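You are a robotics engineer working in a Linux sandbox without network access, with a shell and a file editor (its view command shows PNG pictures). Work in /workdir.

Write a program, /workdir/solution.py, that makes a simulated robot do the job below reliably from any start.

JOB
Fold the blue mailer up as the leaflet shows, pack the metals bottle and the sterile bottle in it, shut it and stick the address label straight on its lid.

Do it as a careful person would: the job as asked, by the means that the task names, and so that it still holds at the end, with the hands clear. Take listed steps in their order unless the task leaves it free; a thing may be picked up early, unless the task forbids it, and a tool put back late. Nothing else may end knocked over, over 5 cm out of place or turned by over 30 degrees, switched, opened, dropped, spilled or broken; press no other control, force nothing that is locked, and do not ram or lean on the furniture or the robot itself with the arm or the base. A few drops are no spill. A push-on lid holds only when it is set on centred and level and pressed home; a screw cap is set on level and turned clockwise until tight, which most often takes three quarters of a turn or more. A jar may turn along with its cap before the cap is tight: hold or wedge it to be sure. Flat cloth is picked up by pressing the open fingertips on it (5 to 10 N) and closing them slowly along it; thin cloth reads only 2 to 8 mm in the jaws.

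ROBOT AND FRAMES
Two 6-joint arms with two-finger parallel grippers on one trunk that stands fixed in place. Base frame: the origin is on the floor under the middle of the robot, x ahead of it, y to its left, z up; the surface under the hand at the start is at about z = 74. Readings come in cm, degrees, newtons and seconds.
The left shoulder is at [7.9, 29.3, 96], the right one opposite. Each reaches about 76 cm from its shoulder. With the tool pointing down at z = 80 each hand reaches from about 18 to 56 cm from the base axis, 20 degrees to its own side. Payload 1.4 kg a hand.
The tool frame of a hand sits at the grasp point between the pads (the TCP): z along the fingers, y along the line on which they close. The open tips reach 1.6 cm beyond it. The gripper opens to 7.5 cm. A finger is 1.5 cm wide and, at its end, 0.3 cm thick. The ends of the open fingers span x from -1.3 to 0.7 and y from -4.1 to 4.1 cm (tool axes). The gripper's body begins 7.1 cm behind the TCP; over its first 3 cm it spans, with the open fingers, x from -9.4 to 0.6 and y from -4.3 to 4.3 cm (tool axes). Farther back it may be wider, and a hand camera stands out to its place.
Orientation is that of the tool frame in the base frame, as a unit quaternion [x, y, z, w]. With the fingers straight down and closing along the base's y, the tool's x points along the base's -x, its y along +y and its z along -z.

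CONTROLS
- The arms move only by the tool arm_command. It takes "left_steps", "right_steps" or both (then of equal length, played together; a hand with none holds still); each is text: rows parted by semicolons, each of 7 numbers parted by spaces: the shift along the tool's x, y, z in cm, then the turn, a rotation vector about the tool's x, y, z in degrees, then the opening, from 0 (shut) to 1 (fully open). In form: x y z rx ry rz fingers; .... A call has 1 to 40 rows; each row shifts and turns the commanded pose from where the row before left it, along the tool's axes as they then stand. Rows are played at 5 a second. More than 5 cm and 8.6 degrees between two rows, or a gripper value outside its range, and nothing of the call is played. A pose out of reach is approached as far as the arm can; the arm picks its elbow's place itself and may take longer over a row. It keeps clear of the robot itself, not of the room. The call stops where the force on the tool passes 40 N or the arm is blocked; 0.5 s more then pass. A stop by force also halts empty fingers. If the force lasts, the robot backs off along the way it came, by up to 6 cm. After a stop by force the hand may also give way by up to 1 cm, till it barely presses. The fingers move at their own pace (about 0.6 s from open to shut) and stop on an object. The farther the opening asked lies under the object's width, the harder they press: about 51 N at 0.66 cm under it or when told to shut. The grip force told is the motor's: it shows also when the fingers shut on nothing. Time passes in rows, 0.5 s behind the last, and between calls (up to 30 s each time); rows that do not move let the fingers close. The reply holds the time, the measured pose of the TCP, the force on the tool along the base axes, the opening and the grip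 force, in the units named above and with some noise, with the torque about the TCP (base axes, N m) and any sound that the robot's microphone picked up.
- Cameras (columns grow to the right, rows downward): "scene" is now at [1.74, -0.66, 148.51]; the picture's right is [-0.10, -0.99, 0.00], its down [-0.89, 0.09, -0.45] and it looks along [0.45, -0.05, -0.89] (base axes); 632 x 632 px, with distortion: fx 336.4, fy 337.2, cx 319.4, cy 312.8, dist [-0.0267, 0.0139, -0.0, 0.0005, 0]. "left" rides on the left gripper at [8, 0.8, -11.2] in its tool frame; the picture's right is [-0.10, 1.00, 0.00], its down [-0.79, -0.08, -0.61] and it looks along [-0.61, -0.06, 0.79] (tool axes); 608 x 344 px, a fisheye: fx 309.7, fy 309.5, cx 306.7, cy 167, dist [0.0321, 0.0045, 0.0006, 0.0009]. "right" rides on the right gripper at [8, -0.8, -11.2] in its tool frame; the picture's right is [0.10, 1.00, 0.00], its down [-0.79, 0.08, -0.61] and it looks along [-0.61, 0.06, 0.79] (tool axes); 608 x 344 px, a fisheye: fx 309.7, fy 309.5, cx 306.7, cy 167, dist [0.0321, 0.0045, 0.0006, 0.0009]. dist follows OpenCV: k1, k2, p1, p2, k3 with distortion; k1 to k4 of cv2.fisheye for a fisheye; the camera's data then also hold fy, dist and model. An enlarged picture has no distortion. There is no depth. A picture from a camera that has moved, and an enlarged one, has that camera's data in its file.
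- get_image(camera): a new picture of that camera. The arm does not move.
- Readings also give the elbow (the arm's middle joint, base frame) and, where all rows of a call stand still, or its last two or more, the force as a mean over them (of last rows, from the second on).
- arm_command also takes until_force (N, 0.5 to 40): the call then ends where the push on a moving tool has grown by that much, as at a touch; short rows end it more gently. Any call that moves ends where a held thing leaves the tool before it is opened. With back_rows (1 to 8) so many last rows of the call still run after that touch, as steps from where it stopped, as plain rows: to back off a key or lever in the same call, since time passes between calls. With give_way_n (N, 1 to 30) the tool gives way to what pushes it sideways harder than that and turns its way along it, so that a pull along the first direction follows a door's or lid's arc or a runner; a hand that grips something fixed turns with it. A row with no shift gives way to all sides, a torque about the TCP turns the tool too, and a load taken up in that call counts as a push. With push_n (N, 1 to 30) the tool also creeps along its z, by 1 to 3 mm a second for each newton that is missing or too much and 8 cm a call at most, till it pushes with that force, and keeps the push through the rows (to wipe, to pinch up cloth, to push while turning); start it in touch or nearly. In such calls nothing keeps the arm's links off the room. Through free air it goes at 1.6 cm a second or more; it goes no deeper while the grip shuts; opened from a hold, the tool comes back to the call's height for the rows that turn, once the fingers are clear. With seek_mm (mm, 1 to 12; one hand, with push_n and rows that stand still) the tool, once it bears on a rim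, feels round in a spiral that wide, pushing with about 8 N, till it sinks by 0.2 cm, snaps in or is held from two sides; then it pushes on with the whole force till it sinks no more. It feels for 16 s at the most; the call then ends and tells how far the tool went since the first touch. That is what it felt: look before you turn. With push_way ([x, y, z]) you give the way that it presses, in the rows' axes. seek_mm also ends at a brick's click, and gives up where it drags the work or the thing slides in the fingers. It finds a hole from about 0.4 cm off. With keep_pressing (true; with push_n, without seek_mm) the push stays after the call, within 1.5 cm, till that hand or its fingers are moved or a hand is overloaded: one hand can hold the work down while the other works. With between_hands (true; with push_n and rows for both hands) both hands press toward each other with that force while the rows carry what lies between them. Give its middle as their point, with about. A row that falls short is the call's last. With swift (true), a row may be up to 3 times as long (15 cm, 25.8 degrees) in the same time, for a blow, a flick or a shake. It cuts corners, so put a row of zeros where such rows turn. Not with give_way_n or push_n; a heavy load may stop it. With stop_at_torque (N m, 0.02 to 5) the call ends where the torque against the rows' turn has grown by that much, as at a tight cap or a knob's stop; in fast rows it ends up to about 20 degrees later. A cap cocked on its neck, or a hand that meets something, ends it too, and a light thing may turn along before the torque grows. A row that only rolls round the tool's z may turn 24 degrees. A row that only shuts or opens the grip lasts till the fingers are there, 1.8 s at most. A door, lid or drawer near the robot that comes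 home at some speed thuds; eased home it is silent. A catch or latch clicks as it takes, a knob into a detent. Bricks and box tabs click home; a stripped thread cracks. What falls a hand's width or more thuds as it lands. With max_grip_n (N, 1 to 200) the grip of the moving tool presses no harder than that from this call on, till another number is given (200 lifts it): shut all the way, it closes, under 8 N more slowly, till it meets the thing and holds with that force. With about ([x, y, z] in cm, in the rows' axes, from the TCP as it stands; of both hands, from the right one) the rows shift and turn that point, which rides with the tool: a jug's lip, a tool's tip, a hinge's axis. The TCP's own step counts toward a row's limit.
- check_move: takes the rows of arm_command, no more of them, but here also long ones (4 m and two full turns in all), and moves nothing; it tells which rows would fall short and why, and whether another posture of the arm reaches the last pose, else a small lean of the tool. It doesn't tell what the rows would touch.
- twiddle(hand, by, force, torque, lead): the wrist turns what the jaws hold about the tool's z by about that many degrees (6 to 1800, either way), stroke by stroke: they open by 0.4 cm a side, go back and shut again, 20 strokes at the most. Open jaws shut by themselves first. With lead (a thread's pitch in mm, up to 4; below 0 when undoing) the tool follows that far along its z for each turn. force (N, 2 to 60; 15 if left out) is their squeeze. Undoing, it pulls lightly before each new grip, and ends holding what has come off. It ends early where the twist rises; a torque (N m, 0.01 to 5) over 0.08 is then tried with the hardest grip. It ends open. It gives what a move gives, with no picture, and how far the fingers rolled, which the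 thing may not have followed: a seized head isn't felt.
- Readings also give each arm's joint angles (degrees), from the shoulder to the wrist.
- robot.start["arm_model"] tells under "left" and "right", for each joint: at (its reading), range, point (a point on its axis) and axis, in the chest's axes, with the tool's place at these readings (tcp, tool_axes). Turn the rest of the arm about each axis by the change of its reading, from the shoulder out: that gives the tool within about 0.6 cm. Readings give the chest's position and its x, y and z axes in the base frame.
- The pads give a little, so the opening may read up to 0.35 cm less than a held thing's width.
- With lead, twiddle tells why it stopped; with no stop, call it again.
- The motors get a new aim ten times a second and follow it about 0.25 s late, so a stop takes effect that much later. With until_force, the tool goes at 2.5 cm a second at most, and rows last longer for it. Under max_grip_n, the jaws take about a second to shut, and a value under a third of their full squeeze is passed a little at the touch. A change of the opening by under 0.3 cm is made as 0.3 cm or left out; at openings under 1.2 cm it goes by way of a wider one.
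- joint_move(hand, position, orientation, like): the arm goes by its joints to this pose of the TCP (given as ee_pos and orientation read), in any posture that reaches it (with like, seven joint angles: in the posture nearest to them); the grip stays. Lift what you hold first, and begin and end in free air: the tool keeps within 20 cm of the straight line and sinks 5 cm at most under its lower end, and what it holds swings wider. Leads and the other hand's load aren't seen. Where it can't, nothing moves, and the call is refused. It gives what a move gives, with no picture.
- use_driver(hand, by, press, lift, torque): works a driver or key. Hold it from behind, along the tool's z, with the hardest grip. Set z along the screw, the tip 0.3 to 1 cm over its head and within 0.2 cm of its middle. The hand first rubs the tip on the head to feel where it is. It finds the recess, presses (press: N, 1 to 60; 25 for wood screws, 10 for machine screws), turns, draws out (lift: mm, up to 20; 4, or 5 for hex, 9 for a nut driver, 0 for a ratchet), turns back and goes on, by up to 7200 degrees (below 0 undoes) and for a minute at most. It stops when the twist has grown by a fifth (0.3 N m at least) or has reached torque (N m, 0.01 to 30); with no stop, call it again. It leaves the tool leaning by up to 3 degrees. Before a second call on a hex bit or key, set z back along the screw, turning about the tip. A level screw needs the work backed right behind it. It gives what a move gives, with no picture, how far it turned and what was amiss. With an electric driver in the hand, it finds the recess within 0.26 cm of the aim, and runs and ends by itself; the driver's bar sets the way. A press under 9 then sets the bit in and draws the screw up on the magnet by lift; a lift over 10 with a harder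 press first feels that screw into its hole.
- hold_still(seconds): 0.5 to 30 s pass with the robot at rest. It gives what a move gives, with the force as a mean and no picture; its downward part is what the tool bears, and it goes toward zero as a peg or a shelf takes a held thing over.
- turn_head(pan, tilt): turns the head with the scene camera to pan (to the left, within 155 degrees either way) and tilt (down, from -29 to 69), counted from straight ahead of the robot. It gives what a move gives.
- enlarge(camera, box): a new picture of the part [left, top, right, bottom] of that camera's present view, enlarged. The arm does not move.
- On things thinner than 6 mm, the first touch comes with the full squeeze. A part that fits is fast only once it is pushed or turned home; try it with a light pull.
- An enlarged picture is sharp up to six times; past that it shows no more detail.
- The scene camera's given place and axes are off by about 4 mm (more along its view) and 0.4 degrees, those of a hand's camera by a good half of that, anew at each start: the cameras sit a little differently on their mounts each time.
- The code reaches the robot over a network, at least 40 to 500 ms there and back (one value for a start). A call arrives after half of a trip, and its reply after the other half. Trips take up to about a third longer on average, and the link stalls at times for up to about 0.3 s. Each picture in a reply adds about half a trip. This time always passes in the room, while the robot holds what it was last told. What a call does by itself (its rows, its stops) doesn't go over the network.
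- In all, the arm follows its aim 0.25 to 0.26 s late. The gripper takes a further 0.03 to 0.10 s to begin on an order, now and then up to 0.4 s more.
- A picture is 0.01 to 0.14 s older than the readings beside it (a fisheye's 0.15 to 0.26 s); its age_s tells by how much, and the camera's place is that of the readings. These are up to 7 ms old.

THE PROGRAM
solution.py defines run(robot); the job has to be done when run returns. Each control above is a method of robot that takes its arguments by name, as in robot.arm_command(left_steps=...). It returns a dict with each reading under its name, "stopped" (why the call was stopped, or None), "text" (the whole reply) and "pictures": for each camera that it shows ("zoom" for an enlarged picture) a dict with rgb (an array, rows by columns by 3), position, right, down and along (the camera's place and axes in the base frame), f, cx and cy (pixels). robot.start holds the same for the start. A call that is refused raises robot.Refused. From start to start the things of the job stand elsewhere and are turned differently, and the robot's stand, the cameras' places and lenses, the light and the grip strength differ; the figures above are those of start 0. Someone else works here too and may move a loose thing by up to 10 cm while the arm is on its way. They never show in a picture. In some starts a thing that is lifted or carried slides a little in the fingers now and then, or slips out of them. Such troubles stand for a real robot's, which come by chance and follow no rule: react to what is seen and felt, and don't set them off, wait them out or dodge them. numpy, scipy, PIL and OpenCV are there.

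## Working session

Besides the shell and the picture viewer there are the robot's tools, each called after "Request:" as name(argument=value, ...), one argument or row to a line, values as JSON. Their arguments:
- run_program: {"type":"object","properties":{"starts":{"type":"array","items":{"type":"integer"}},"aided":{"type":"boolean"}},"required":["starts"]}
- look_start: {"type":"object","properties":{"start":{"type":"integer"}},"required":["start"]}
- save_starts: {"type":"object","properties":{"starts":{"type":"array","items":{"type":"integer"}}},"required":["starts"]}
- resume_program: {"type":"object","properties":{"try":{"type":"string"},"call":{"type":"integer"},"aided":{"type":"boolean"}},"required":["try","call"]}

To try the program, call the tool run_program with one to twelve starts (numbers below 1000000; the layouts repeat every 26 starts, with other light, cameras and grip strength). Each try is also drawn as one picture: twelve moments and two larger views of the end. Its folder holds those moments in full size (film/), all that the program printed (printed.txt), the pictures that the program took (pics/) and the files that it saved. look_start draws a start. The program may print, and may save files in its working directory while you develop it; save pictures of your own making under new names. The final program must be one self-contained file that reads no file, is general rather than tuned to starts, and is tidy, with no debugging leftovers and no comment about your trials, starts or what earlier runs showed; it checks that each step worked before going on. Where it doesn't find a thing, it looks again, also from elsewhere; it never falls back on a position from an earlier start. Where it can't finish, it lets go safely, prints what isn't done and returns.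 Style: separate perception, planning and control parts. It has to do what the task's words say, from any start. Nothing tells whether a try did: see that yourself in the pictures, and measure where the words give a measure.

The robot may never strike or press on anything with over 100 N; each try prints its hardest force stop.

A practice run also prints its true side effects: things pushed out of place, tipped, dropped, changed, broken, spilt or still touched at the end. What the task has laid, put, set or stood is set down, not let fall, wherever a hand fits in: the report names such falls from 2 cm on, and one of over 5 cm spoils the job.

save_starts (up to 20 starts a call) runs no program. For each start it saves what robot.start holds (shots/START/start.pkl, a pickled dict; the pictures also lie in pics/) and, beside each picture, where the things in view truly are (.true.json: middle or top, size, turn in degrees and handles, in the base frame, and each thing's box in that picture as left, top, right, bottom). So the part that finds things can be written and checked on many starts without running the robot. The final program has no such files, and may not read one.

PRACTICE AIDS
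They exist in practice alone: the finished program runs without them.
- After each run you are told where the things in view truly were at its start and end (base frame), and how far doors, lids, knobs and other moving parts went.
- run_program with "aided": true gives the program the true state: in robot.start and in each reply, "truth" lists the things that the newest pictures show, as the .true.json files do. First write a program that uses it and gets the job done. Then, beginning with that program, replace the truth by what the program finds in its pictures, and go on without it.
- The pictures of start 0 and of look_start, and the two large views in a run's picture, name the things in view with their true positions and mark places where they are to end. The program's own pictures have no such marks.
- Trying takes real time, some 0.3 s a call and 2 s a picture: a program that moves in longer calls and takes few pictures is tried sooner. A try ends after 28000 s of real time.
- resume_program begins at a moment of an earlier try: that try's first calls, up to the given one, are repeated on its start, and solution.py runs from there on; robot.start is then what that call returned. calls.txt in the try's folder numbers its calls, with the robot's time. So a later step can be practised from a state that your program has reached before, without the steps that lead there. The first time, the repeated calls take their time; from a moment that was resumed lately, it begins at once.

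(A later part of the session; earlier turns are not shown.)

```bash
cd /workdir; ls; ls p exp; wc -l p/*.py dev.py; cat b.sh; cat p/10_geometry.py
```

```text
D.pkl
__pycache__
b.sh
cal.txt
calres.pkl
chk.py
dev.py
exp
geo.py
lay.py
mont.py
p
pics
rect.py
runs
self.pkl
sheet.py
shots
solution.py
src
start0
t1.py
t10.py
t11.py
t12.py
t13.py
t2.py
t3.py
t4.py
t5.py
t6.py
t7.py
t8.py
t9.py
v
exp:
e1.py
e10.py
e11.py
e12.py
e13.py
e2.py
e3.py
e4.py
e5.py
e6.py
e7.py
e8.py
e9.py
f1.py
f2.py
f3.py
f4.py
f5.py
g0.py
g1.py
g2.py
g3.py
g4.py
g5.py
g6.py
g7.py
g8.py
h1.py
i1.py

p:
10_geometry.py
30_planning.py
40_control.py
50_job.py
  297 p/10_geometry.py
  244 p/30_planning.py
  221 p/40_control.py
  133 p/50_job.py
   44 dev.py
  939 total
#!/bin/bash
cat p/[0-9]*.py dev.py "$@" > solution.py; python3 -m py_compile solution.py; date
"""Folds a roll-end mailer, packs two bottles in it, shuts it and labels it.

The file has five parts: geometry and models, perception, planning, control, and the job itself.
Lengths are in cm, angles in degrees and forces in N. Places on the mailer are (u, v, w): u runs along the
base to its right end, v from the front wall to the lid, and w upward.
"""
import itertools

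import cv2
import numpy as np
from scipy.ndimage import distance_transform_edt, map_coordinates
from scipy.optimize import least_squares
from scipy.spatial.transform import Rotation

# ======================================================================================================
# Geometry and models
# ======================================================================================================

X, Y, Z = np.eye(3)
TABLE = 74.0
HANDS = ('left', 'right')
SIDE = {'left': -1, 'right': 1}
OTHER = {'left': 'right', 'right': 'left'}
TIP = 1.6
JAW = 7.5


class Trouble(Exception):
    """A step did not work."""


def unit(v):
    v = np.asarray(v, float)
    return v / np.linalg.norm(v)


def sin(degrees):
    return np.sin(np.radians(degrees))


def cos(degrees):
    return np.cos(np.radians(degrees))


def wrap(degrees, period=360.0):
    return (degrees + period / 2) % period - period / 2


def rot(axis, degrees):
    x, y, z = unit(axis)
    k = np.array([[0, -z, y], [z, 0, -x], [-y, x, 0]])
    return np.eye(3) + sin(degrees) * k + (1 - cos(degrees)) * k @ k


def turn_of(rotvec):
    return Rotation.from_rotvec(np.radians(rotvec)).as_matrix()


def rotvec_of(matrix):
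    return np.degrees(Rotation.from_matrix(matrix).as_rotvec())


def angle_about(axis, a, b):
    """The signed angle that turns a to b, seen along the axis."""
    return np.degrees(np.arctan2(axis @ np.cross(a, b), a @ b - (a @ axis) * (b @ axis)))


def attitude(hand, inward=0.0, forward=0.0, roll=0.0):
    """Tool axes in (u, v, w), mirrored for the two hands.

    With all angles zero the fingers point down, the jaws close along u and the camera faces the robot. Roll
    turns the camera to the hand's outer side; then the fingers swing toward the middle and toward the lid.
    """
    side = SIDE[hand]
    down = np.column_stack([-Y, -X, -Z])
    return rot(X, forward) @ rot(Y, side * inward) @ rot(Z, side * roll) @ down


def _mirrored(half):
    return half + [(-u, v) for u, v in half[::-1]]


def _panel_table():
    """Name -> (parent, a point of the crease, the flat direction away from the crease, outline)."""
    notch = [(-1.1, -10.3), (-.75, -9.5), (0, -9.2), (.75, -9.5), (1.1, -10.3)]
    tuck = [(8.35, 20.64), (8.35, 22.9), (8.15, 23.8), (7.7, 24.5), (7.0, 24.95), (6.1, 25.1)]
    table = {
        'base': (None, (0, 0), (0, 0), _mirrored([(9.58, -5.3), (9.58, 5.3)])),
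        'front': ('base', (0, -5.3), (0, -1), notch + _mirrored([(9.4, -10.3), (9.4, -5.3)])),
        'back': ('base', (0, 5.3), (0, 1), _mirrored([(9.4, 5.3), (9.4, 10.3)])),
        'lid': ('back', (0, 10.3), (0, 1), _mirrored([(8.78, 10.3), (8.78, 20.64)])),
        'tuck': ('lid', (0, 20.64), (0, 1), _mirrored(tuck)),
    }
    ear = [(9.35, 5.45), (13.9, 5.45), (14.3, 5.9), (14.3, 8.6), (11.8, 10.05), (9.35, 10.15)]
    wing = [(8.76, 10.4), (10, 10.85), (11.5, 12.4), (12.95, 14.9), (12.95, 18.7), (8.76, 20.2)]
    for hand, s in SIDE.items():
        parts = {
            'front ear': ('front', 9.35, [(u, -v) for u, v in ear]),
            'back ear': ('back', 9.35, ear),
            'outer': ('base', 9.58, [(9.58, -5.4), (14.58, -5.4), (14.58, 5.4), (9.58, 5.4)]),
            'top': (hand + ' outer', 14.58, [(14.58, -5.1), (15.06, -5.1), (15.06, 5.1), (14.58, 5.1)]),
            'inner': (hand + ' top', 15.06, [(15.06, -5.1), (19.97, -4.8), (19.97, 4.8), (15.06, 5.1)]),
            'wing': ('lid', 8.76, wing),
        }
        for name, (parent, crease, outline) in parts.items():
            table[hand + ' ' + name] = (parent, (s * crease, 0), (s, 0), [(s * u, v) for u, v in outline])
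    return table


PANELS = _panel_table()
CARD = 0.16


class Mailer:
    """The place and heading of the mailer's base, and the angle of each crease (0 is flat)."""

    def __init__(self, x, y, yaw, angles=None):
        self.origin = np.array([x, y, TABLE])
        self.yaw = yaw
        self.axes = rot(Z, yaw)
        self.angles = dict.fromkeys(PANELS, 0.0) | (angles or {})

    def folded(self, angles):
        return Mailer(*self.origin[:2], self.yaw, self.angles | angles)

    def moved(self, x, y, yaw):
        return Mailer(x, y, yaw, self.angles)

    def world(self, place):
        return self.origin + np.asarray(place, float) @ self.axes.T

    def local(self, point):
        return (np.asarray(point, float) - self.origin) @ self.axes

    def aim(self, place, axes, gap=None, push=(0, 0, 0)):
        return Aim(self.world(place), self.axes @ axes, gap, self.axes @ np.asarray(push, float))

    def frame(self, name):
        """Rotation and shift that take flat (u, v, 0) points of a panel's middle plane to folded (u, v, w)."""
        parent, crease, away, _ = PANELS[name]
        if parent is None:
            return np.eye(3), Z * CARD / 2
        turn, shift = self.frame(parent)
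        fold = rot((away[1], -away[0], 0), self.angles[name])
        pivot = np.array([*crease, 0.0])
        return turn @ fold, shift + turn @ (pivot - fold @ pivot)

    def on(self, name, u, v, inside=0.0):
        """Where the flat point (u, v) of a panel is, as (u, v, w); inside shifts it along the inner normal."""
        turn, shift = self.frame(name)
        return turn @ np.array([u, v, inside]) + shift

    def normal(self, name):
        return self.frame(name)[0][:, 2]

    def outline(self, name):
        turn, shift = self.frame(name)
        return self.world(np.array(PANELS[name][3]) @ turn[:, :2].T + shift)


class Chain:
    """Kinematics of one arm, from the arm model that the robot gives."""

    USED = [0, 1, 3, 4, 5, 6]

    def __init__(self, start, hand):
        model = start['arm_model'][hand]
        chest, origin = np.array(start['chest axes']).T, np.array(start['chest position'])
        self.q0 = np.array(model['at'])[self.USED]
        self.limits = np.array(model['range'])[self.USED]
        self.points = np.array(model['point'])[self.USED] @ chest.T + origin
        self.axes = np.array([unit(chest @ axis) for axis in np.array(model['axis'])[self.USED]])
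        self.p0 = chest @ np.array(model['tcp']) + origin
        self.r0 = Rotation.from_matrix(chest @ np.array(model['tool_axes']).T).as_matrix()
        self.skew = np.array([np.cross(np.eye(3), axis) for axis in self.axes])
        self.skew2 = self.skew @ self.skew
        wrist = self.points[5] + self.axes[5] * ((self.points[4] - self.points[5]) @ self.axes[5])
        self.wrist = self.r0.T @ (wrist - self.p0)

    def links(self, q):
        """The TCP, the tool's axes, and a point and the axis of each joint."""
        a = np.radians(q - self.q0)[:, None, None]
        turns = np.eye(3) + np.sin(a) * self.skew + (1 - np.cos(a)) * self.skew2
        r, t, points, axes = np.eye(3), np.zeros(3), np.empty((6, 3)), np.empty((6, 3))
        for i in range(6):
            points[i], axes[i] = r @ self.points[i] + t, r @ self.axes[i]
            r = r @ turns[i]
            t = points[i] - r @ self.points[i]
        return r @ self.p0 + t, r @ self.r0, points, axes

    def pose(self, q):
        return self.links(q)[:2]

    def jacobian(self, q):
        p, r, points, axes = self.links(q)
        return p, r, np.vstack([np.cross(axes, p - points).T, axes.T])

    def closed_form(self, p, r):
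        """Elbow-up joint angles for a pose, and how many degrees they keep from the nearest limit."""
        pts, ax = self.points, self.axes
        wrist0 = self.p0 + self.r0 @ self.wrist
        wrist = p + r @ self.wrist
        d = np.zeros(6)
        d[0] = angle_about(ax[0], wrist0 - pts[0], wrist - pts[0])
        back = rot(ax[0], -d[0])
        wrist, r = pts[0] + back @ (wrist - pts[0]), back @ r
        link0, link = wrist0 - pts[3], unit(r[:, 2] - ax[1] * (r[:, 2] @ ax[1]))
        pitch = angle_about(ax[1], link0, link)
        reach = wrist - link * np.linalg.norm(link0) - pts[1]
        upper, fore = pts[2] - pts[1], pts[3] - pts[2]
        a, b = np.linalg.norm(upper), np.linalg.norm(fore)
        bend = (reach @ reach - a * a - b * b) / (2 * a * b)
        bend0 = angle_about(ax[1], upper, fore)
        elbow = np.copysign(np.degrees(np.arccos(np.clip(bend, -1, 1))), bend0) - bend0
        d[1] = angle_about(ax[1], upper + rot(ax[1], elbow) @ fore, reach)
        d[2] = elbow * np.sign(ax[2] @ ax[1])
        d[3] = wrap(pitch - d[1] - elbow) * np.sign(ax[3] @ ax[1])
        r = rot(ax[1], -pitch) @ r
        d[4] = angle_about(ax[4], self.r0[:, 2], r[:, 2])
        d[5] = angle_about(ax[5], self.r0[:, 0], rot(ax[4], -d[4]) @ r[:, 0])
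        middle = self.limits.mean(1)
        q = middle + wrap(self.q0 + d - middle)
        spare = np.minimum(q - self.limits[:, 0], self.limits[:, 1] - q).min()
        return q, min(spare, (0.95 - bend) * 100)

    def load(self, q):
        """Roughly the torque (N m) that the arm's weight puts on each joint."""
        p, r, points, axes = self.links(q)
        masses = [(1, 1.4, points[1:3].mean(0)), (2, 1.0, points[2:4].mean(0)), (3, .45, points[4]),
                  (4, .4, points[5]), (5, .7, p + r @ np.array([-4, 0, -9.0]))]
        torque = np.zeros(6)
        for joint, mass, centre in masses:
            arms = (centre - points[:joint + 1]) / 100
            torque[:joint + 1] += 9.81 * mass * (arms[:, 0] * axes[:joint + 1, 1] - arms[:, 1] * axes[:joint + 1, 0])
        return torque

    def solve(self, p, r, q):
        """Joint angles near q for a pose, and the distance that is left."""
        weight = np.array([1, 1, 1, 15, 15, 15.0])
        for _ in range(30):
            at, axes, jac = self.jacobian(q)
            error = np.r_[p - at, np.radians(rotvec_of(r @ axes.T))] * weight
            if np.abs(error).max() < 2e-3:
                break
            jac = jac * weight[:, None]
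            step = np.degrees(np.linalg.solve(jac.T @ jac + 0.05 * np.eye(6), jac.T @ error))
            q = np.clip(q + step * min(1, 25 / np.abs(step).max()), *self.limits.T)
        return q, np.linalg.norm(error)


class Errors:
    """How an arm's true joint angles and camera mount differ from what is read.

    The 24 values are, for each joint, an offset, a give under load and half the backlash, and then a shift
    and a turn of the camera on its mount.
    """

    USUAL = np.r_[np.zeros(6), 0, .1, .15, .4, .4, 0, -.15, -.08, -.03, -.05, -.03, -.08, np.zeros(6)]
    USUAL_LOAD = np.array([0, 11, 5.4, .5, 0, 0])
    SPREAD = np.r_[1, 1.5, 2.5, 3, 2, 2.5, 1e-3, .05, .08, .4, .4, 1e-3, [.05] * 6, [.2] * 3, [.25] * 3]

    def __init__(self, values=USUAL):
        self.values = np.array(values, float)
        self.offset, self.give, self.backlash, mount = self.values.reshape(4, 6)
        self.shift, self.turn = mount[:3], turn_of(mount[3:])

    def slack(self, load, sense):
        return self.offset + self.give * (load - self.USUAL_LOAD) + self.backlash * sense


class Aim:
    """A place for the point midway between the fingertips, with the tool's axes and the jaws' gap.

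    The tool is to exert the force push and, about that point, the torque twist (N cm).
    """

    def __init__(self, tip, axes, gap=None, push=(0, 0, 0), twist=(0, 0, 0)):
        self.tip, self.axes, self.gap = np.asarray(tip, float), axes, gap
        self.push, self.twist = np.asarray(push, float), np.asarray(twist, float)

    @property
    def tcp(self):
        return self.tip - TIP * self.axes[:, 2]

    def but(self, shift=(0, 0, 0), gap=None, push=(0, 0, 0)):
        """This aim, shifted, and with no force unless one is given."""
        return Aim(self.tip + shift, self.axes, self.gap if gap is None else gap, push)

    def with_gap(self, gap):
        return Aim(self.tip, self.axes, gap, self.push, self.twist)

    def toward(self, other, part):
        def mix(name):
            return getattr(self, name) * (1 - part) + getattr(other, name) * part

        axes = self.axes @ turn_of(part * rotvec_of(self.axes.T @ other.axes))
        return Aim(mix('tip'), axes, mix('gap'), mix('push'), mix('twist'))
```

```bash
cd /workdir; cat p/30_planning.py p/40_control.py
```

```text
# ======================================================================================================
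# Planning
# ======================================================================================================

def standoff(axes, normal):
    """How far the middle of shut fingertips is from a plane that their corner touches."""
    return 0.6 * abs(axes[:, 0] @ normal) + 0.22 * abs(axes[:, 1] @ normal)


def rest_aim(mailer, hand):
    """A place beside and above the mailer where a hand waits."""
    return mailer.aim((SIDE[hand] * 24, -6, 17), attitude(hand, 20, 10, 30))


def pin_aim(mailer, hand, u, v, gap, lean, heading=0.0):
    """Two fingertips standing on a flat panel; u is counted toward the hand's own side."""
    axes = rot(Z, -SIDE[hand] * heading) @ attitude(hand, lean, 0, 90)
    return mailer.aim((SIDE[hand] * u, v, CARD + standoff(axes, Z)), axes, gap)


def rest_after(angle):
    """The angle to which a crease springs back after it was bent so far."""
    return max(0.0, 0.55 * angle - 3.7)


SHUT_FINGERS = np.array([(x, side * (0.22 + 0.177 * depth), -depth) for depth in np.arange(0, 3.01, 0.05)
                         for x in (0.6, -0.6 - 0.93 * depth) for side in (-1, 1)])


def behind_panel(state, name, spot, axes):
    """Where shut fingertips are, level with a flat spot of a panel, when the fingers touch it from outside."""
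    _, _, away, outline = PANELS[name]
    turn = state.frame(name)[0]
    points = SHUT_FINGERS @ axes.T @ turn
    under = points[:, :2] @ away <= max(0.1, *(np.array(outline) - spot) @ away)
    return state.on(name, *spot, -CARD / 2 - points[under, 2].max())


def sweep(mailer, hand, name, keys, back_to=None):
    """Aims for shut fingers that push a panel round its crease, and aims that let it come back gently.

    Each key holds the panel's angle, the flat place (u, v) that is touched, and the tool's attitude; u is
    counted toward the hand's own side.
    """
    keys = np.array(keys, float)
    _, crease, away, _ = PANELS[name]

    def aim(angle, strain, binding=0.0):
        u, v, *lean = [np.interp(angle, keys[:, 0], column) for column in keys[:, 1:].T]
        state, axes, spot = mailer.folded({name: angle}), attitude(hand, *lean), np.array([SIDE[hand] * u, v])
        place = behind_panel(state, name, spot, axes)
        place[2] = max(place[2], standoff(axes, Z) + 0.35)
        torque = crease_stiffness(name) * max(0, strain) + binding * (name in ('front', 'back'))
        force = torque / ((spot - crease) @ away)
        return mailer.aim(place, axes, 0, force * state.normal(name))

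    first, last = keys[[0, -1], 0]
    rest = max(rest_after(last), mailer.angles[name])
    forth = [aim(a, min(a - mailer.angles[name], a - rest_after(a)), np.interp(a, (126, 148), (0, 18)))
             for a in np.r_[np.arange(first, last - 2, 6), last]]
    back = [aim(a, 0.7 * (a - rest)) for a in np.arange(last - 6, (rest - 8 if back_to is None else back_to), -6)]
    return forth, back


def crease_stiffness(name):
    """N cm for each degree; it goes with the crease's length."""
    _, crease, away, outline = PANELS[name]
    points = np.array(outline)
    on_crease = points[np.abs((points - crease) @ away) < 0.05]
    return 0.013 * np.ptp(on_crease @ (away[1], away[0]))


class Prising:
    """Lifts the edge of a flat flap: one finger stands just behind its crease, the other takes the edge up."""

    def __init__(self, mailer, hand, flap, behind=1.4):
        side = SIDE[hand]
        self.mailer = mailer
        crease, self.outward, self.width, self.upright = {
            'front': ((side * 2.8, -5.3, 0), -Y, 5.0, attitude(hand, 10, 0, 90)),
            'back': ((side * 11.0, 5.3, 0), Y, 4.8, attitude(hand, 0, 0, 90)),
            'back ear': ((side * 9.35, 7.3, 0), side * X, 4.95, attitude(hand, 0, 20, 0)),
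            'wing': ((side * 8.76, 16.6, 0), side * X, 4.19, attitude(hand, 0, 40, 0)),
            'inner': ((side * 14.58, 0, 0), side * X, 5.39, attitude(hand, 0, 15, 0)),
        }[flap]
        self.foot = crease - behind * self.outward + Z * (CARD + standoff(self.upright, Z))
        self.span = self.width + behind

    def aim(self, tilt, spread=0.0, height=0.0, press=0.0, gap=None, load=0.5):
        """Spread is the room between the edge and the outer finger; load is that finger's share of the press."""
        lift, span = rot(np.cross(self.outward, Z), tilt), self.span + spread
        aim = self.mailer.aim(self.foot + height * Z + lift @ self.outward * span / 2, lift @ self.upright,
                              span if gap is None else gap, -press * Z)
        aim.twist = np.cross(self.mailer.axes @ lift @ self.outward * span * (load - 0.5), aim.push)
        return aim


HAND_CORNERS = np.array([(x, y, z) for x in (-9.4, 0.6) for y in (-4.5, 4.5) for z in (-8.7, -12)] + [(8, 0, -12.8)])


def room(chain, aim):
    """By how many degrees the arm keeps from its limits at an aim; below zero if it would meet the robot's body."""
    corners = aim.tip + HAND_CORNERS @ aim.axes.T
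    if ((corners[:, 0] < 21) & (corners[:, 2] < 89)).any():
        return -1.0
    return chain.closed_form(aim.tcp, aim.axes)[1]


def within_reach(chain, aim, spare=5.0):
    """The aim, leaned about the fingertips as little as keeps the arm from its limits."""
    pitch = np.cross(aim.tip - chain.points[0], Z)
    for lean in sorted(range(-24, 49, 2), key=abs):
        leaned = Aim(aim.tip, rot(pitch, lean) @ aim.axes, aim.gap, aim.push, aim.twist)
        if room(chain, leaned) >= spare:
            return leaned
    raise Trouble(f'{aim.tip.round()} is out of reach')


def dragging(aims, press):
    """Aims for two fingertips that press on card and drag it along, with the force that this takes."""
    friction, dragged = 0.3 * press, []
    for before, aim in zip(aims, aims[1:]):
        shift, turn = aim.tip - before.tip, np.radians(rotvec_of(aim.axes @ before.axes.T)) * JAW / 2
        size = max(0.3, np.linalg.norm(np.r_[shift, turn]))
        dragged.append(Aim(aim.tip, aim.axes, aim.gap, friction * shift / size - press * Z, friction * turn / size * JAW / 2))
    return dragged


def straight_path(start, end, turn):
    """Poses of the blank on a straight slide in which it turns about its middle."""
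    middle = np.array([0, 5.0, 0])
    a, b = start.world(middle), end.world(middle)
    count = int(max(np.linalg.norm(b - a) / 2, abs(turn) / 8)) + 1
    path = []
    for part in np.linspace(0, 1, count + 1):
        yaw = start.yaw + part * turn
        path.append(start.moved(*(a + part * (b - a) - rot(Z, yaw) @ middle)[:2], yaw))
    return path


def sliding_stroke(chains, path, edge):
    """The hand and aims with which two fingertips, pressed on the blank, take it farthest along a path."""
    spots = [(0, 5), (0, 0), (0, 10), (-5, 3), (5, 3), (0, -4), (0, 15), (-10, 0), (10, 0), (0, 20), (-15, 0), (15, 0)]
    best = (0, None, None)
    for lean, (u, v), hand, heading in itertools.product((0, 15, 30), spots, HANDS, range(0, 360, 30)):
        axes = rot(Z, heading) @ attitude(hand, 0, lean)
        aims, least, roll = [], 90.0, None
        for pose in path:
            aim = pose.aim((u, v, CARD + standoff(axes, Z)), axes, JAW)
            spare = room(chains[hand], aim)
            if spare < 10 or aim.tip[0] - abs(aim.axes[0, 1]) * JAW / 2 < edge + 1:
                break
            last, roll = roll, chains[hand].closed_form(aim.tcp, aim.axes)[0][5]
            if last is not None and abs(roll - last) > 60:
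                break
            aims.append(aim)
            least = min(least, spare)
        worth = len(aims) + min(least, 25) / 50 - np.hypot(u, v - 5) / 40 - lean / 150
        if len(aims) > 1 and worth > best[0]:
            best = (worth, hand, aims)
        if best[0] > len(path) + 0.3:
            break
    return best[1:]


def across(hand, inward, forward=28.0):
    """Tool axes with the jaws' faces parallel to the side creases, leaning back from the lid."""
    return rot(Y, SIDE[hand] * inward) @ attitude(hand, 0, forward)


def base_pin(mailer, hand):
    """Two fingertips standing on the base between the raised walls."""
    axes = across(hand, 0)
    return mailer.aim((SIDE[hand] * 3.0, -0.8, CARD + standoff(axes, Z)), axes, JAW)


def by_finger(mailer, place, axes, gap, toward, push=(0, 0, 0)):
    """An aim that puts one of the two fingertips, the one that lies farther along toward, at a place."""
    spread = axes[:, 1] * np.sign(axes[:, 1] @ toward)
    return mailer.aim(place - spread * gap / 2, axes, gap, push)


class SideWall:
    """Rolls one side wall over its ears.

    The hand of that side curls the wall up and keeps it upright, with one finger behind it and one on top. The
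    other hand pinches the inner wall home, and then the finger on top presses the tabs into their slots.
    """

    LEAN, GAP, PINCH_LEAN = 68.0, 3.6, 20.0

    def __init__(self, mailer, hand):
        self.mailer, self.hand, self.side = mailer, hand, SIDE[hand]

    def curl(self):
        side, name, aims = self.side, self.hand + ' inner', []
        keys = np.array([(6, 0, 4.7, 50), (25, 6, 4.5, 50), (50, 22, 4.2, 52), (96, 52, 3.6, 58)])
        for total in np.arange(6, 97, 6):
            outer, reach, inward = [np.interp(total, keys[:, 0], column) for column in keys[:, 1:].T]
            top = max(0, total - outer - 15) * 0.35
            state = self.mailer.folded({self.hand + ' outer': outer, self.hand + ' top': top, name: total - outer - top})
            axes = across(self.hand, inward, 25)
            place = behind_panel(state, name, np.array([side * (15.06 + reach), 0.5]), axes)
            place[2] = max(place[2], standoff(axes, Z) + 0.35)
            aims.append(self.mailer.aim(place, axes, 0, total / 200 * state.normal(name)))
        return aims

    def hold(self, out, height, inward=0.0, down=0.0):
        """The lower fingertip is so far out from the upright wall, and the upper one at that height."""
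        u = 9.75 + out - self.GAP * cos(self.LEAN)
        return by_finger(self.mailer, (self.side * u, 1.7, height), across(self.hand, self.LEAN, 22), self.GAP, Z,
                         (-self.side * inward, 0, -down))

    def stand_up(self):
        return [self.hold(2.6, 7.6, 1), self.hold(1, 7.2, 2), self.hold(0, 6.4, 3.5, 1), self.hold(0, 5.3, 4, 4),
                self.hold(0, 5.1, 3, 7)]

    def pinch(self):
        """Aims for the other hand, whose inner finger leads the inner wall down."""
        axes = across(OTHER[self.hand], self.PINCH_LEAN)
        keys = [(6, 7, 4.8), (6, 4.9, 4.8), (6.3, 3.7, 4.8), (6.9, 2.8, 4.4), (7.9, 2.1, 3.2), (9, 1.9, 1.8)]
        return [by_finger(self.mailer, (self.side * u, -2.4, w), axes, gap, -Z) for u, w, gap in keys]


EAR_KEYS = {
    'back ear': [(-38, 13.4, 7.2, 50, 10, 0), (0, 13, 7.2, 50, 5, 0), (35, 13, 7.2, 50, 5, -15),
                 (70, 13, 7.2, 50, 20, -30), (105, 13, 7.2, 50, 40, -45), (146, 13, 7.2, 42, 50, -60)],
    'front ear': [(-50, 13, -7.4, 20, 25, 50), (0, 13, -7.4, 25, 30, 45), (35, 13, -7.4, 32, 32, 45),
                  (70, 13, -7.4, 40, 30, 35), (105, 13, -7.4, 45, 22, 40), (146, 13, -7.4, 50, 10, 55)],
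}


def keys_in_reach(chain, mailer, hand, name, keys):
    """The keys of a sweep, each with the least change of lean that keeps the arm from its limits."""
    changes = sorted(itertools.product((0, -8, 8, -16), range(-10, 31, 5), (0, -15, 15)),
                     key=lambda change: np.linalg.norm(np.multiply(change, (1, 1, 0.6))))
    fitted = []
    for angle, u, v, *lean in keys:
        place = mailer.folded({name: angle}).on(name, SIDE[hand] * u, v)
        change = max(changes, key=lambda c: min(10, room(chain, mailer.aim(place, attitude(hand, *np.add(lean, c))))))
        fitted.append((angle, u, v, *np.add(lean, change)))
    return fitted


# ======================================================================================================
# Control
# ======================================================================================================

class Stopped(Trouble):
    """The robot stopped a move; from then on neither hand presses."""


class Arm:
    """One arm: where it truly is, where it is aimed, and the commands that take it there.

    The joints are soft and stick, so each is commanded beyond its goal by its dead band, in the way that it
    moves, and further by the angle that makes the wanted push. The dead band grows with the joint's load.
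    """

    STIFFNESS = np.array([80, 80, 80, 10, 10, 10.0])
    BAND_PER_LOAD = np.array([.12, .12, .12, .5, .8, .8])
    TRIM_LIMIT = np.array([1.2, 1.5, 1.5, 5, 5, 3])

    def __init__(self, start, hand):
        self.hand, self.chain, self.errors = hand, Chain(start, hand), Errors()
        self.bands = {1: np.array([.45, .1, .12, .5, .65, .75]), -1: -np.array([.45, .48, .4, .7, .88, .82])}
        self.lessons = {1: np.ones(6), -1: np.ones(6)}
        self.sense, self.travel, self.band, self.trim, self.torque = np.zeros((5, 6))
        self.read(start)
        self.command, self.goal, self.sent = self.q.copy(), self.q.copy(), self.reading
        self.aim = self.actual.but(gap=min(JAW, self.gap))

    def read(self, reply):
        def value(name):
            return reply[f'{self.hand}_{name}']

        self.reading = np.array(value('ee_pos')), Rotation.from_quat(value('orientation')).as_matrix()
        self.q = self.chain.solve(*self.reading, np.array(value('joint angles'))[Chain.USED])[0]
        self.gap, self.grip, self.force = value('opening'), value('finger_force'), np.array(value('wrist_force'))

    def slack(self, q, sense):
        return self.errors.slack(self.chain.load(q) - self.torque, sense)

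    @property
    def actual(self):
        p, r = self.chain.pose(self.q + self.slack(self.q, self.sense))
        return Aim(p + TIP * r[:, 2], r, self.gap)

    def believe(self, errors):
        self.errors = errors
        self.aim = self.actual.but(gap=self.aim.gap)
        self.goal = self.q.copy()

    def commands(self, way):
        """The pose to command for each aim of a way."""
        poses, turned_at = [], self.goal if self.trim.any() else self.q
        self.travel = np.zeros(6)
        for aim in way:
            _, axes, jac = self.chain.jacobian(self.goal)
            self.torque = jac.T @ np.r_[aim.push, aim.twist + np.cross(TIP * axes[:, 2], aim.push)] / 100
            slack = self.slack(self.goal, self.sense / 2)
            self.goal = self.chain.solve(aim.tcp, aim.axes, self.goal + slack)[0] - slack
            step = self.goal - turned_at
            moves = np.abs(step) > 0.06
            sense = np.where(moves, np.sign(step), self.sense)
            self.travel = self.travel * (sense == self.sense) + np.abs(step) * moves
            self.sense, turned_at = sense, np.where(moves, self.goal, turned_at)
            self.band = (self.bands[1] * (sense > 0) + self.bands[-1] * (sense < 0)
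                         + sense * self.BAND_PER_LOAD * np.abs(self.chain.load(self.goal) - self.torque))
            command = (self.goal + self.band - self.errors.backlash * sense / 2 + self.trim
                       + np.degrees(self.torque / self.STIFFNESS))
            self.command = np.clip(command, self.chain.limits[:, 0] + 0.3, self.chain.limits[:, 1] - 0.3)
            poses.append((*self.chain.pose(self.command), aim.gap))
        self.aim = way[-1]
        return poses

    def learn_bands(self, q_before):
        """After a move through free air, the lag of each joint that moved is its dead band."""
        moved = (self.travel > 0.8) & (np.abs(self.q - q_before) > 0.5)
        for sense, band in self.bands.items():
            taught = moved & (self.sense == sense)
            self.lessons[sense] = np.minimum(self.lessons[sense] + taught, 8)
            band += np.clip(self.command - self.q - self.band, -0.6, 0.6) * taught / self.lessons[sense]

    def take_up_lag(self, gain=0.8):
        """Adds what the joints lag behind their goal to the commands that follow."""
        lag = self.goal - self.errors.backlash * self.sense / 2 - self.q
        self.trim = np.clip(self.trim + gain * lag, -self.TRIM_LIMIT, self.TRIM_LIMIT)

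    def lost_track(self):
        return np.abs(self.command - self.q - self.band).max() > 3.0

    def way(self, aims, speed, turn, rows):
        """One aim a row from the present aim through the given ones, easing out at the end."""
        way, last = [self.aim], self.aim
        for aim in aims:
            aim = within_reach(self.chain, aim.with_gap(last.gap) if aim.gap is None else aim)
            count = rows or int(np.ceil(max(np.linalg.norm(aim.tcp - last.tcp) / speed,
                                            np.linalg.norm(rotvec_of(last.axes.T @ aim.axes)) / turn,
                                            np.linalg.norm(aim.push - last.push) / 4, 1) - 1e-6))
            way += [last.toward(aim, (i + 1) / count) for i in range(count)]
            last = aim
        before = Aim(way[-2].tip, way[-2].axes, last.gap, last.push, last.twist)
        size = max(np.linalg.norm(last.tcp - before.tcp) / 0.35, np.linalg.norm(rotvec_of(before.axes.T @ last.axes)))
        parts = (.5, .8, .93) if size > 3 else (.6, .88) if size > 1.5 else ()
        return way[1:-1] + [before.toward(last, part) for part in parts] + [last]

    def swing(self, aim):
        """Aims along a straight line on which the tool turns as it would in a move by the joints."""
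        aim = within_reach(self.chain, aim)
        start, end = self.goal + self.slack(self.goal, 0), self.chain.closed_form(aim.tcp, aim.axes)[0]
        count = int(np.abs(end - start)[3:].max() / 20) + 1
        between = [Aim(self.aim.tip + part * (aim.tip - self.aim.tip), self.chain.pose(start + part * (end - start))[1])
                   for part in np.arange(1, count) / count]
        return between + [aim]


class Body:
    """The robot's two arms and cameras."""

    FULL_GRIP = 200

    def __init__(self, robot):
        self.robot = robot
        self.arms = {hand: Arm(robot.start, hand) for hand in HANDS}
        self.reply = robot.start

    def call(self, control, **arguments):
        self.reply = getattr(self.robot, control)(**arguments)
        if 'left_ee_pos' in self.reply:
            for arm in self.arms.values():
                arm.read(self.reply)
        return self.reply

    def heard(self, sound):
        """How often the sound was heard during the last call."""
        return sum(line.count(sound) for line in self.reply['text'].splitlines() if line.startswith('heard'))

    def move(self, aims, speed=2.0, turn=5.0, rows=None, grip=FULL_GRIP, free=False, trimmed=False):
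        """Takes each hand through its aims; speed and turn are per row."""
        before = {hand: self.arms[hand].q.copy() for hand in aims}
        for hand in aims:
            self.arms[hand].trim *= trimmed
        poses = {hand: self.arms[hand].commands(self.arms[hand].way(way if isinstance(way, list) else [way],
                                                                    speed, turn, rows))
                 for hand, way in aims.items()}
        self._play(self._in_step(poses), grip)
        if free:
            for hand in aims:
                arm = self.arms[hand]
                if arm.lost_track():
                    self.reset(hand)
                else:
                    arm.learn_bands(before[hand])

    def follow(self, hand, aims, lead=2, **options):
        """Takes a hand along aims against a load, never aiming far ahead of where it has got to.

        Gives the number of the aim that was reached.
        """
        arm, reached, aimed = self.arms[hand], 0, -1
        tips = np.array([aim.tip for aim in aims])
        for _ in range(len(aims) // lead + 6):
            aimed, first = min(max(aimed, reached + lead), len(aims) - 1), aimed + 1
            self.move({hand: aims[min(first, aimed):aimed + 1]}, trimmed=True, **options)
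            reached = int(np.linalg.norm(tips - arm.actual.tip, axis=1).argmin())
            self.watch(hand, aimed, reached)
            if reached == len(aims) - 1:
                break
            if reached > aimed:
                arm.trim /= 2
            else:
                arm.take_up_lag()
        return reached

    def fly(self, aims, speed=3.5):
        """A move through free air, in which the tool may turn far."""
        self.move({hand: self.arms[hand].swing(aim) for hand, aim in aims.items()}, speed, 7.5, free=True)

    def reset(self, hand):
        """Commands the arm's present pose outright, so that the robot's aim is known again."""
        arm = self.arms[hand]
        pose = arm.reading
        try:
            self.call('joint_move', hand=hand, position=pose[0].tolist(),
                      orientation=Rotation.from_matrix(pose[1]).as_quat().tolist())
        except self.robot.Refused:
            pose = arm.chain.pose(arm.q + arm.band)
        arm.sent, arm.command = pose, arm.chain.solve(*pose, arm.q)[0]
        arm.believe(arm.errors)

    def _in_step(self, poses):
        """The hands' poses as lists of equal length, with steps that are too long divided."""
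        rows, last = {hand: [] for hand in poses}, {hand: self.arms[hand].sent for hand in poses}
        for i in range(max(map(len, poses.values()))):
            goal = {hand: way[min(i, len(way) - 1)] for hand, way in poses.items()}
            turn = {hand: rotvec_of(last[hand][1].T @ goal[hand][1]) for hand in poses}
            count = 1 + int(max(max(np.linalg.norm(goal[hand][0] - last[hand][0]) / 4.8,
                                    np.linalg.norm(turn[hand]) / 8.3) for hand in poses))
            for hand in poses:
                (p, r), (end, _, gap) = last[hand][:2], goal[hand]
                rows[hand] += [(p + (end - p) * k / count, r @ turn_of(turn[hand] * k / count), gap)
                               for k in range(1, count + 1)]
            last = goal
        return rows

    def _play(self, rows, grip):
        for first in range(0, max(map(len, rows.values())), 40):
            steps = {}
            for hand, way in rows.items():
                arm, text = self.arms[hand], []
                for p, r, gap in way[first:first + 40]:
                    at, axes = arm.sent
                    numbers = [*axes.T @ (p - at), *rotvec_of(axes.T @ r), np.clip(gap / JAW, 0, 1)]
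                    text.append(' '.join(f'{number:.4f}' for number in numbers))
                    arm.sent = p, r
                steps[hand + '_steps'] = ';'.join(text)
            stopped = self.call('arm_command', max_grip_n=grip, **steps)['stopped']
            if stopped:
                for arm in self.arms.values():
                    arm.sent, arm.command = arm.reading, arm.q.copy()
                    arm.believe(arm.errors)
                raise Stopped(stopped)
```

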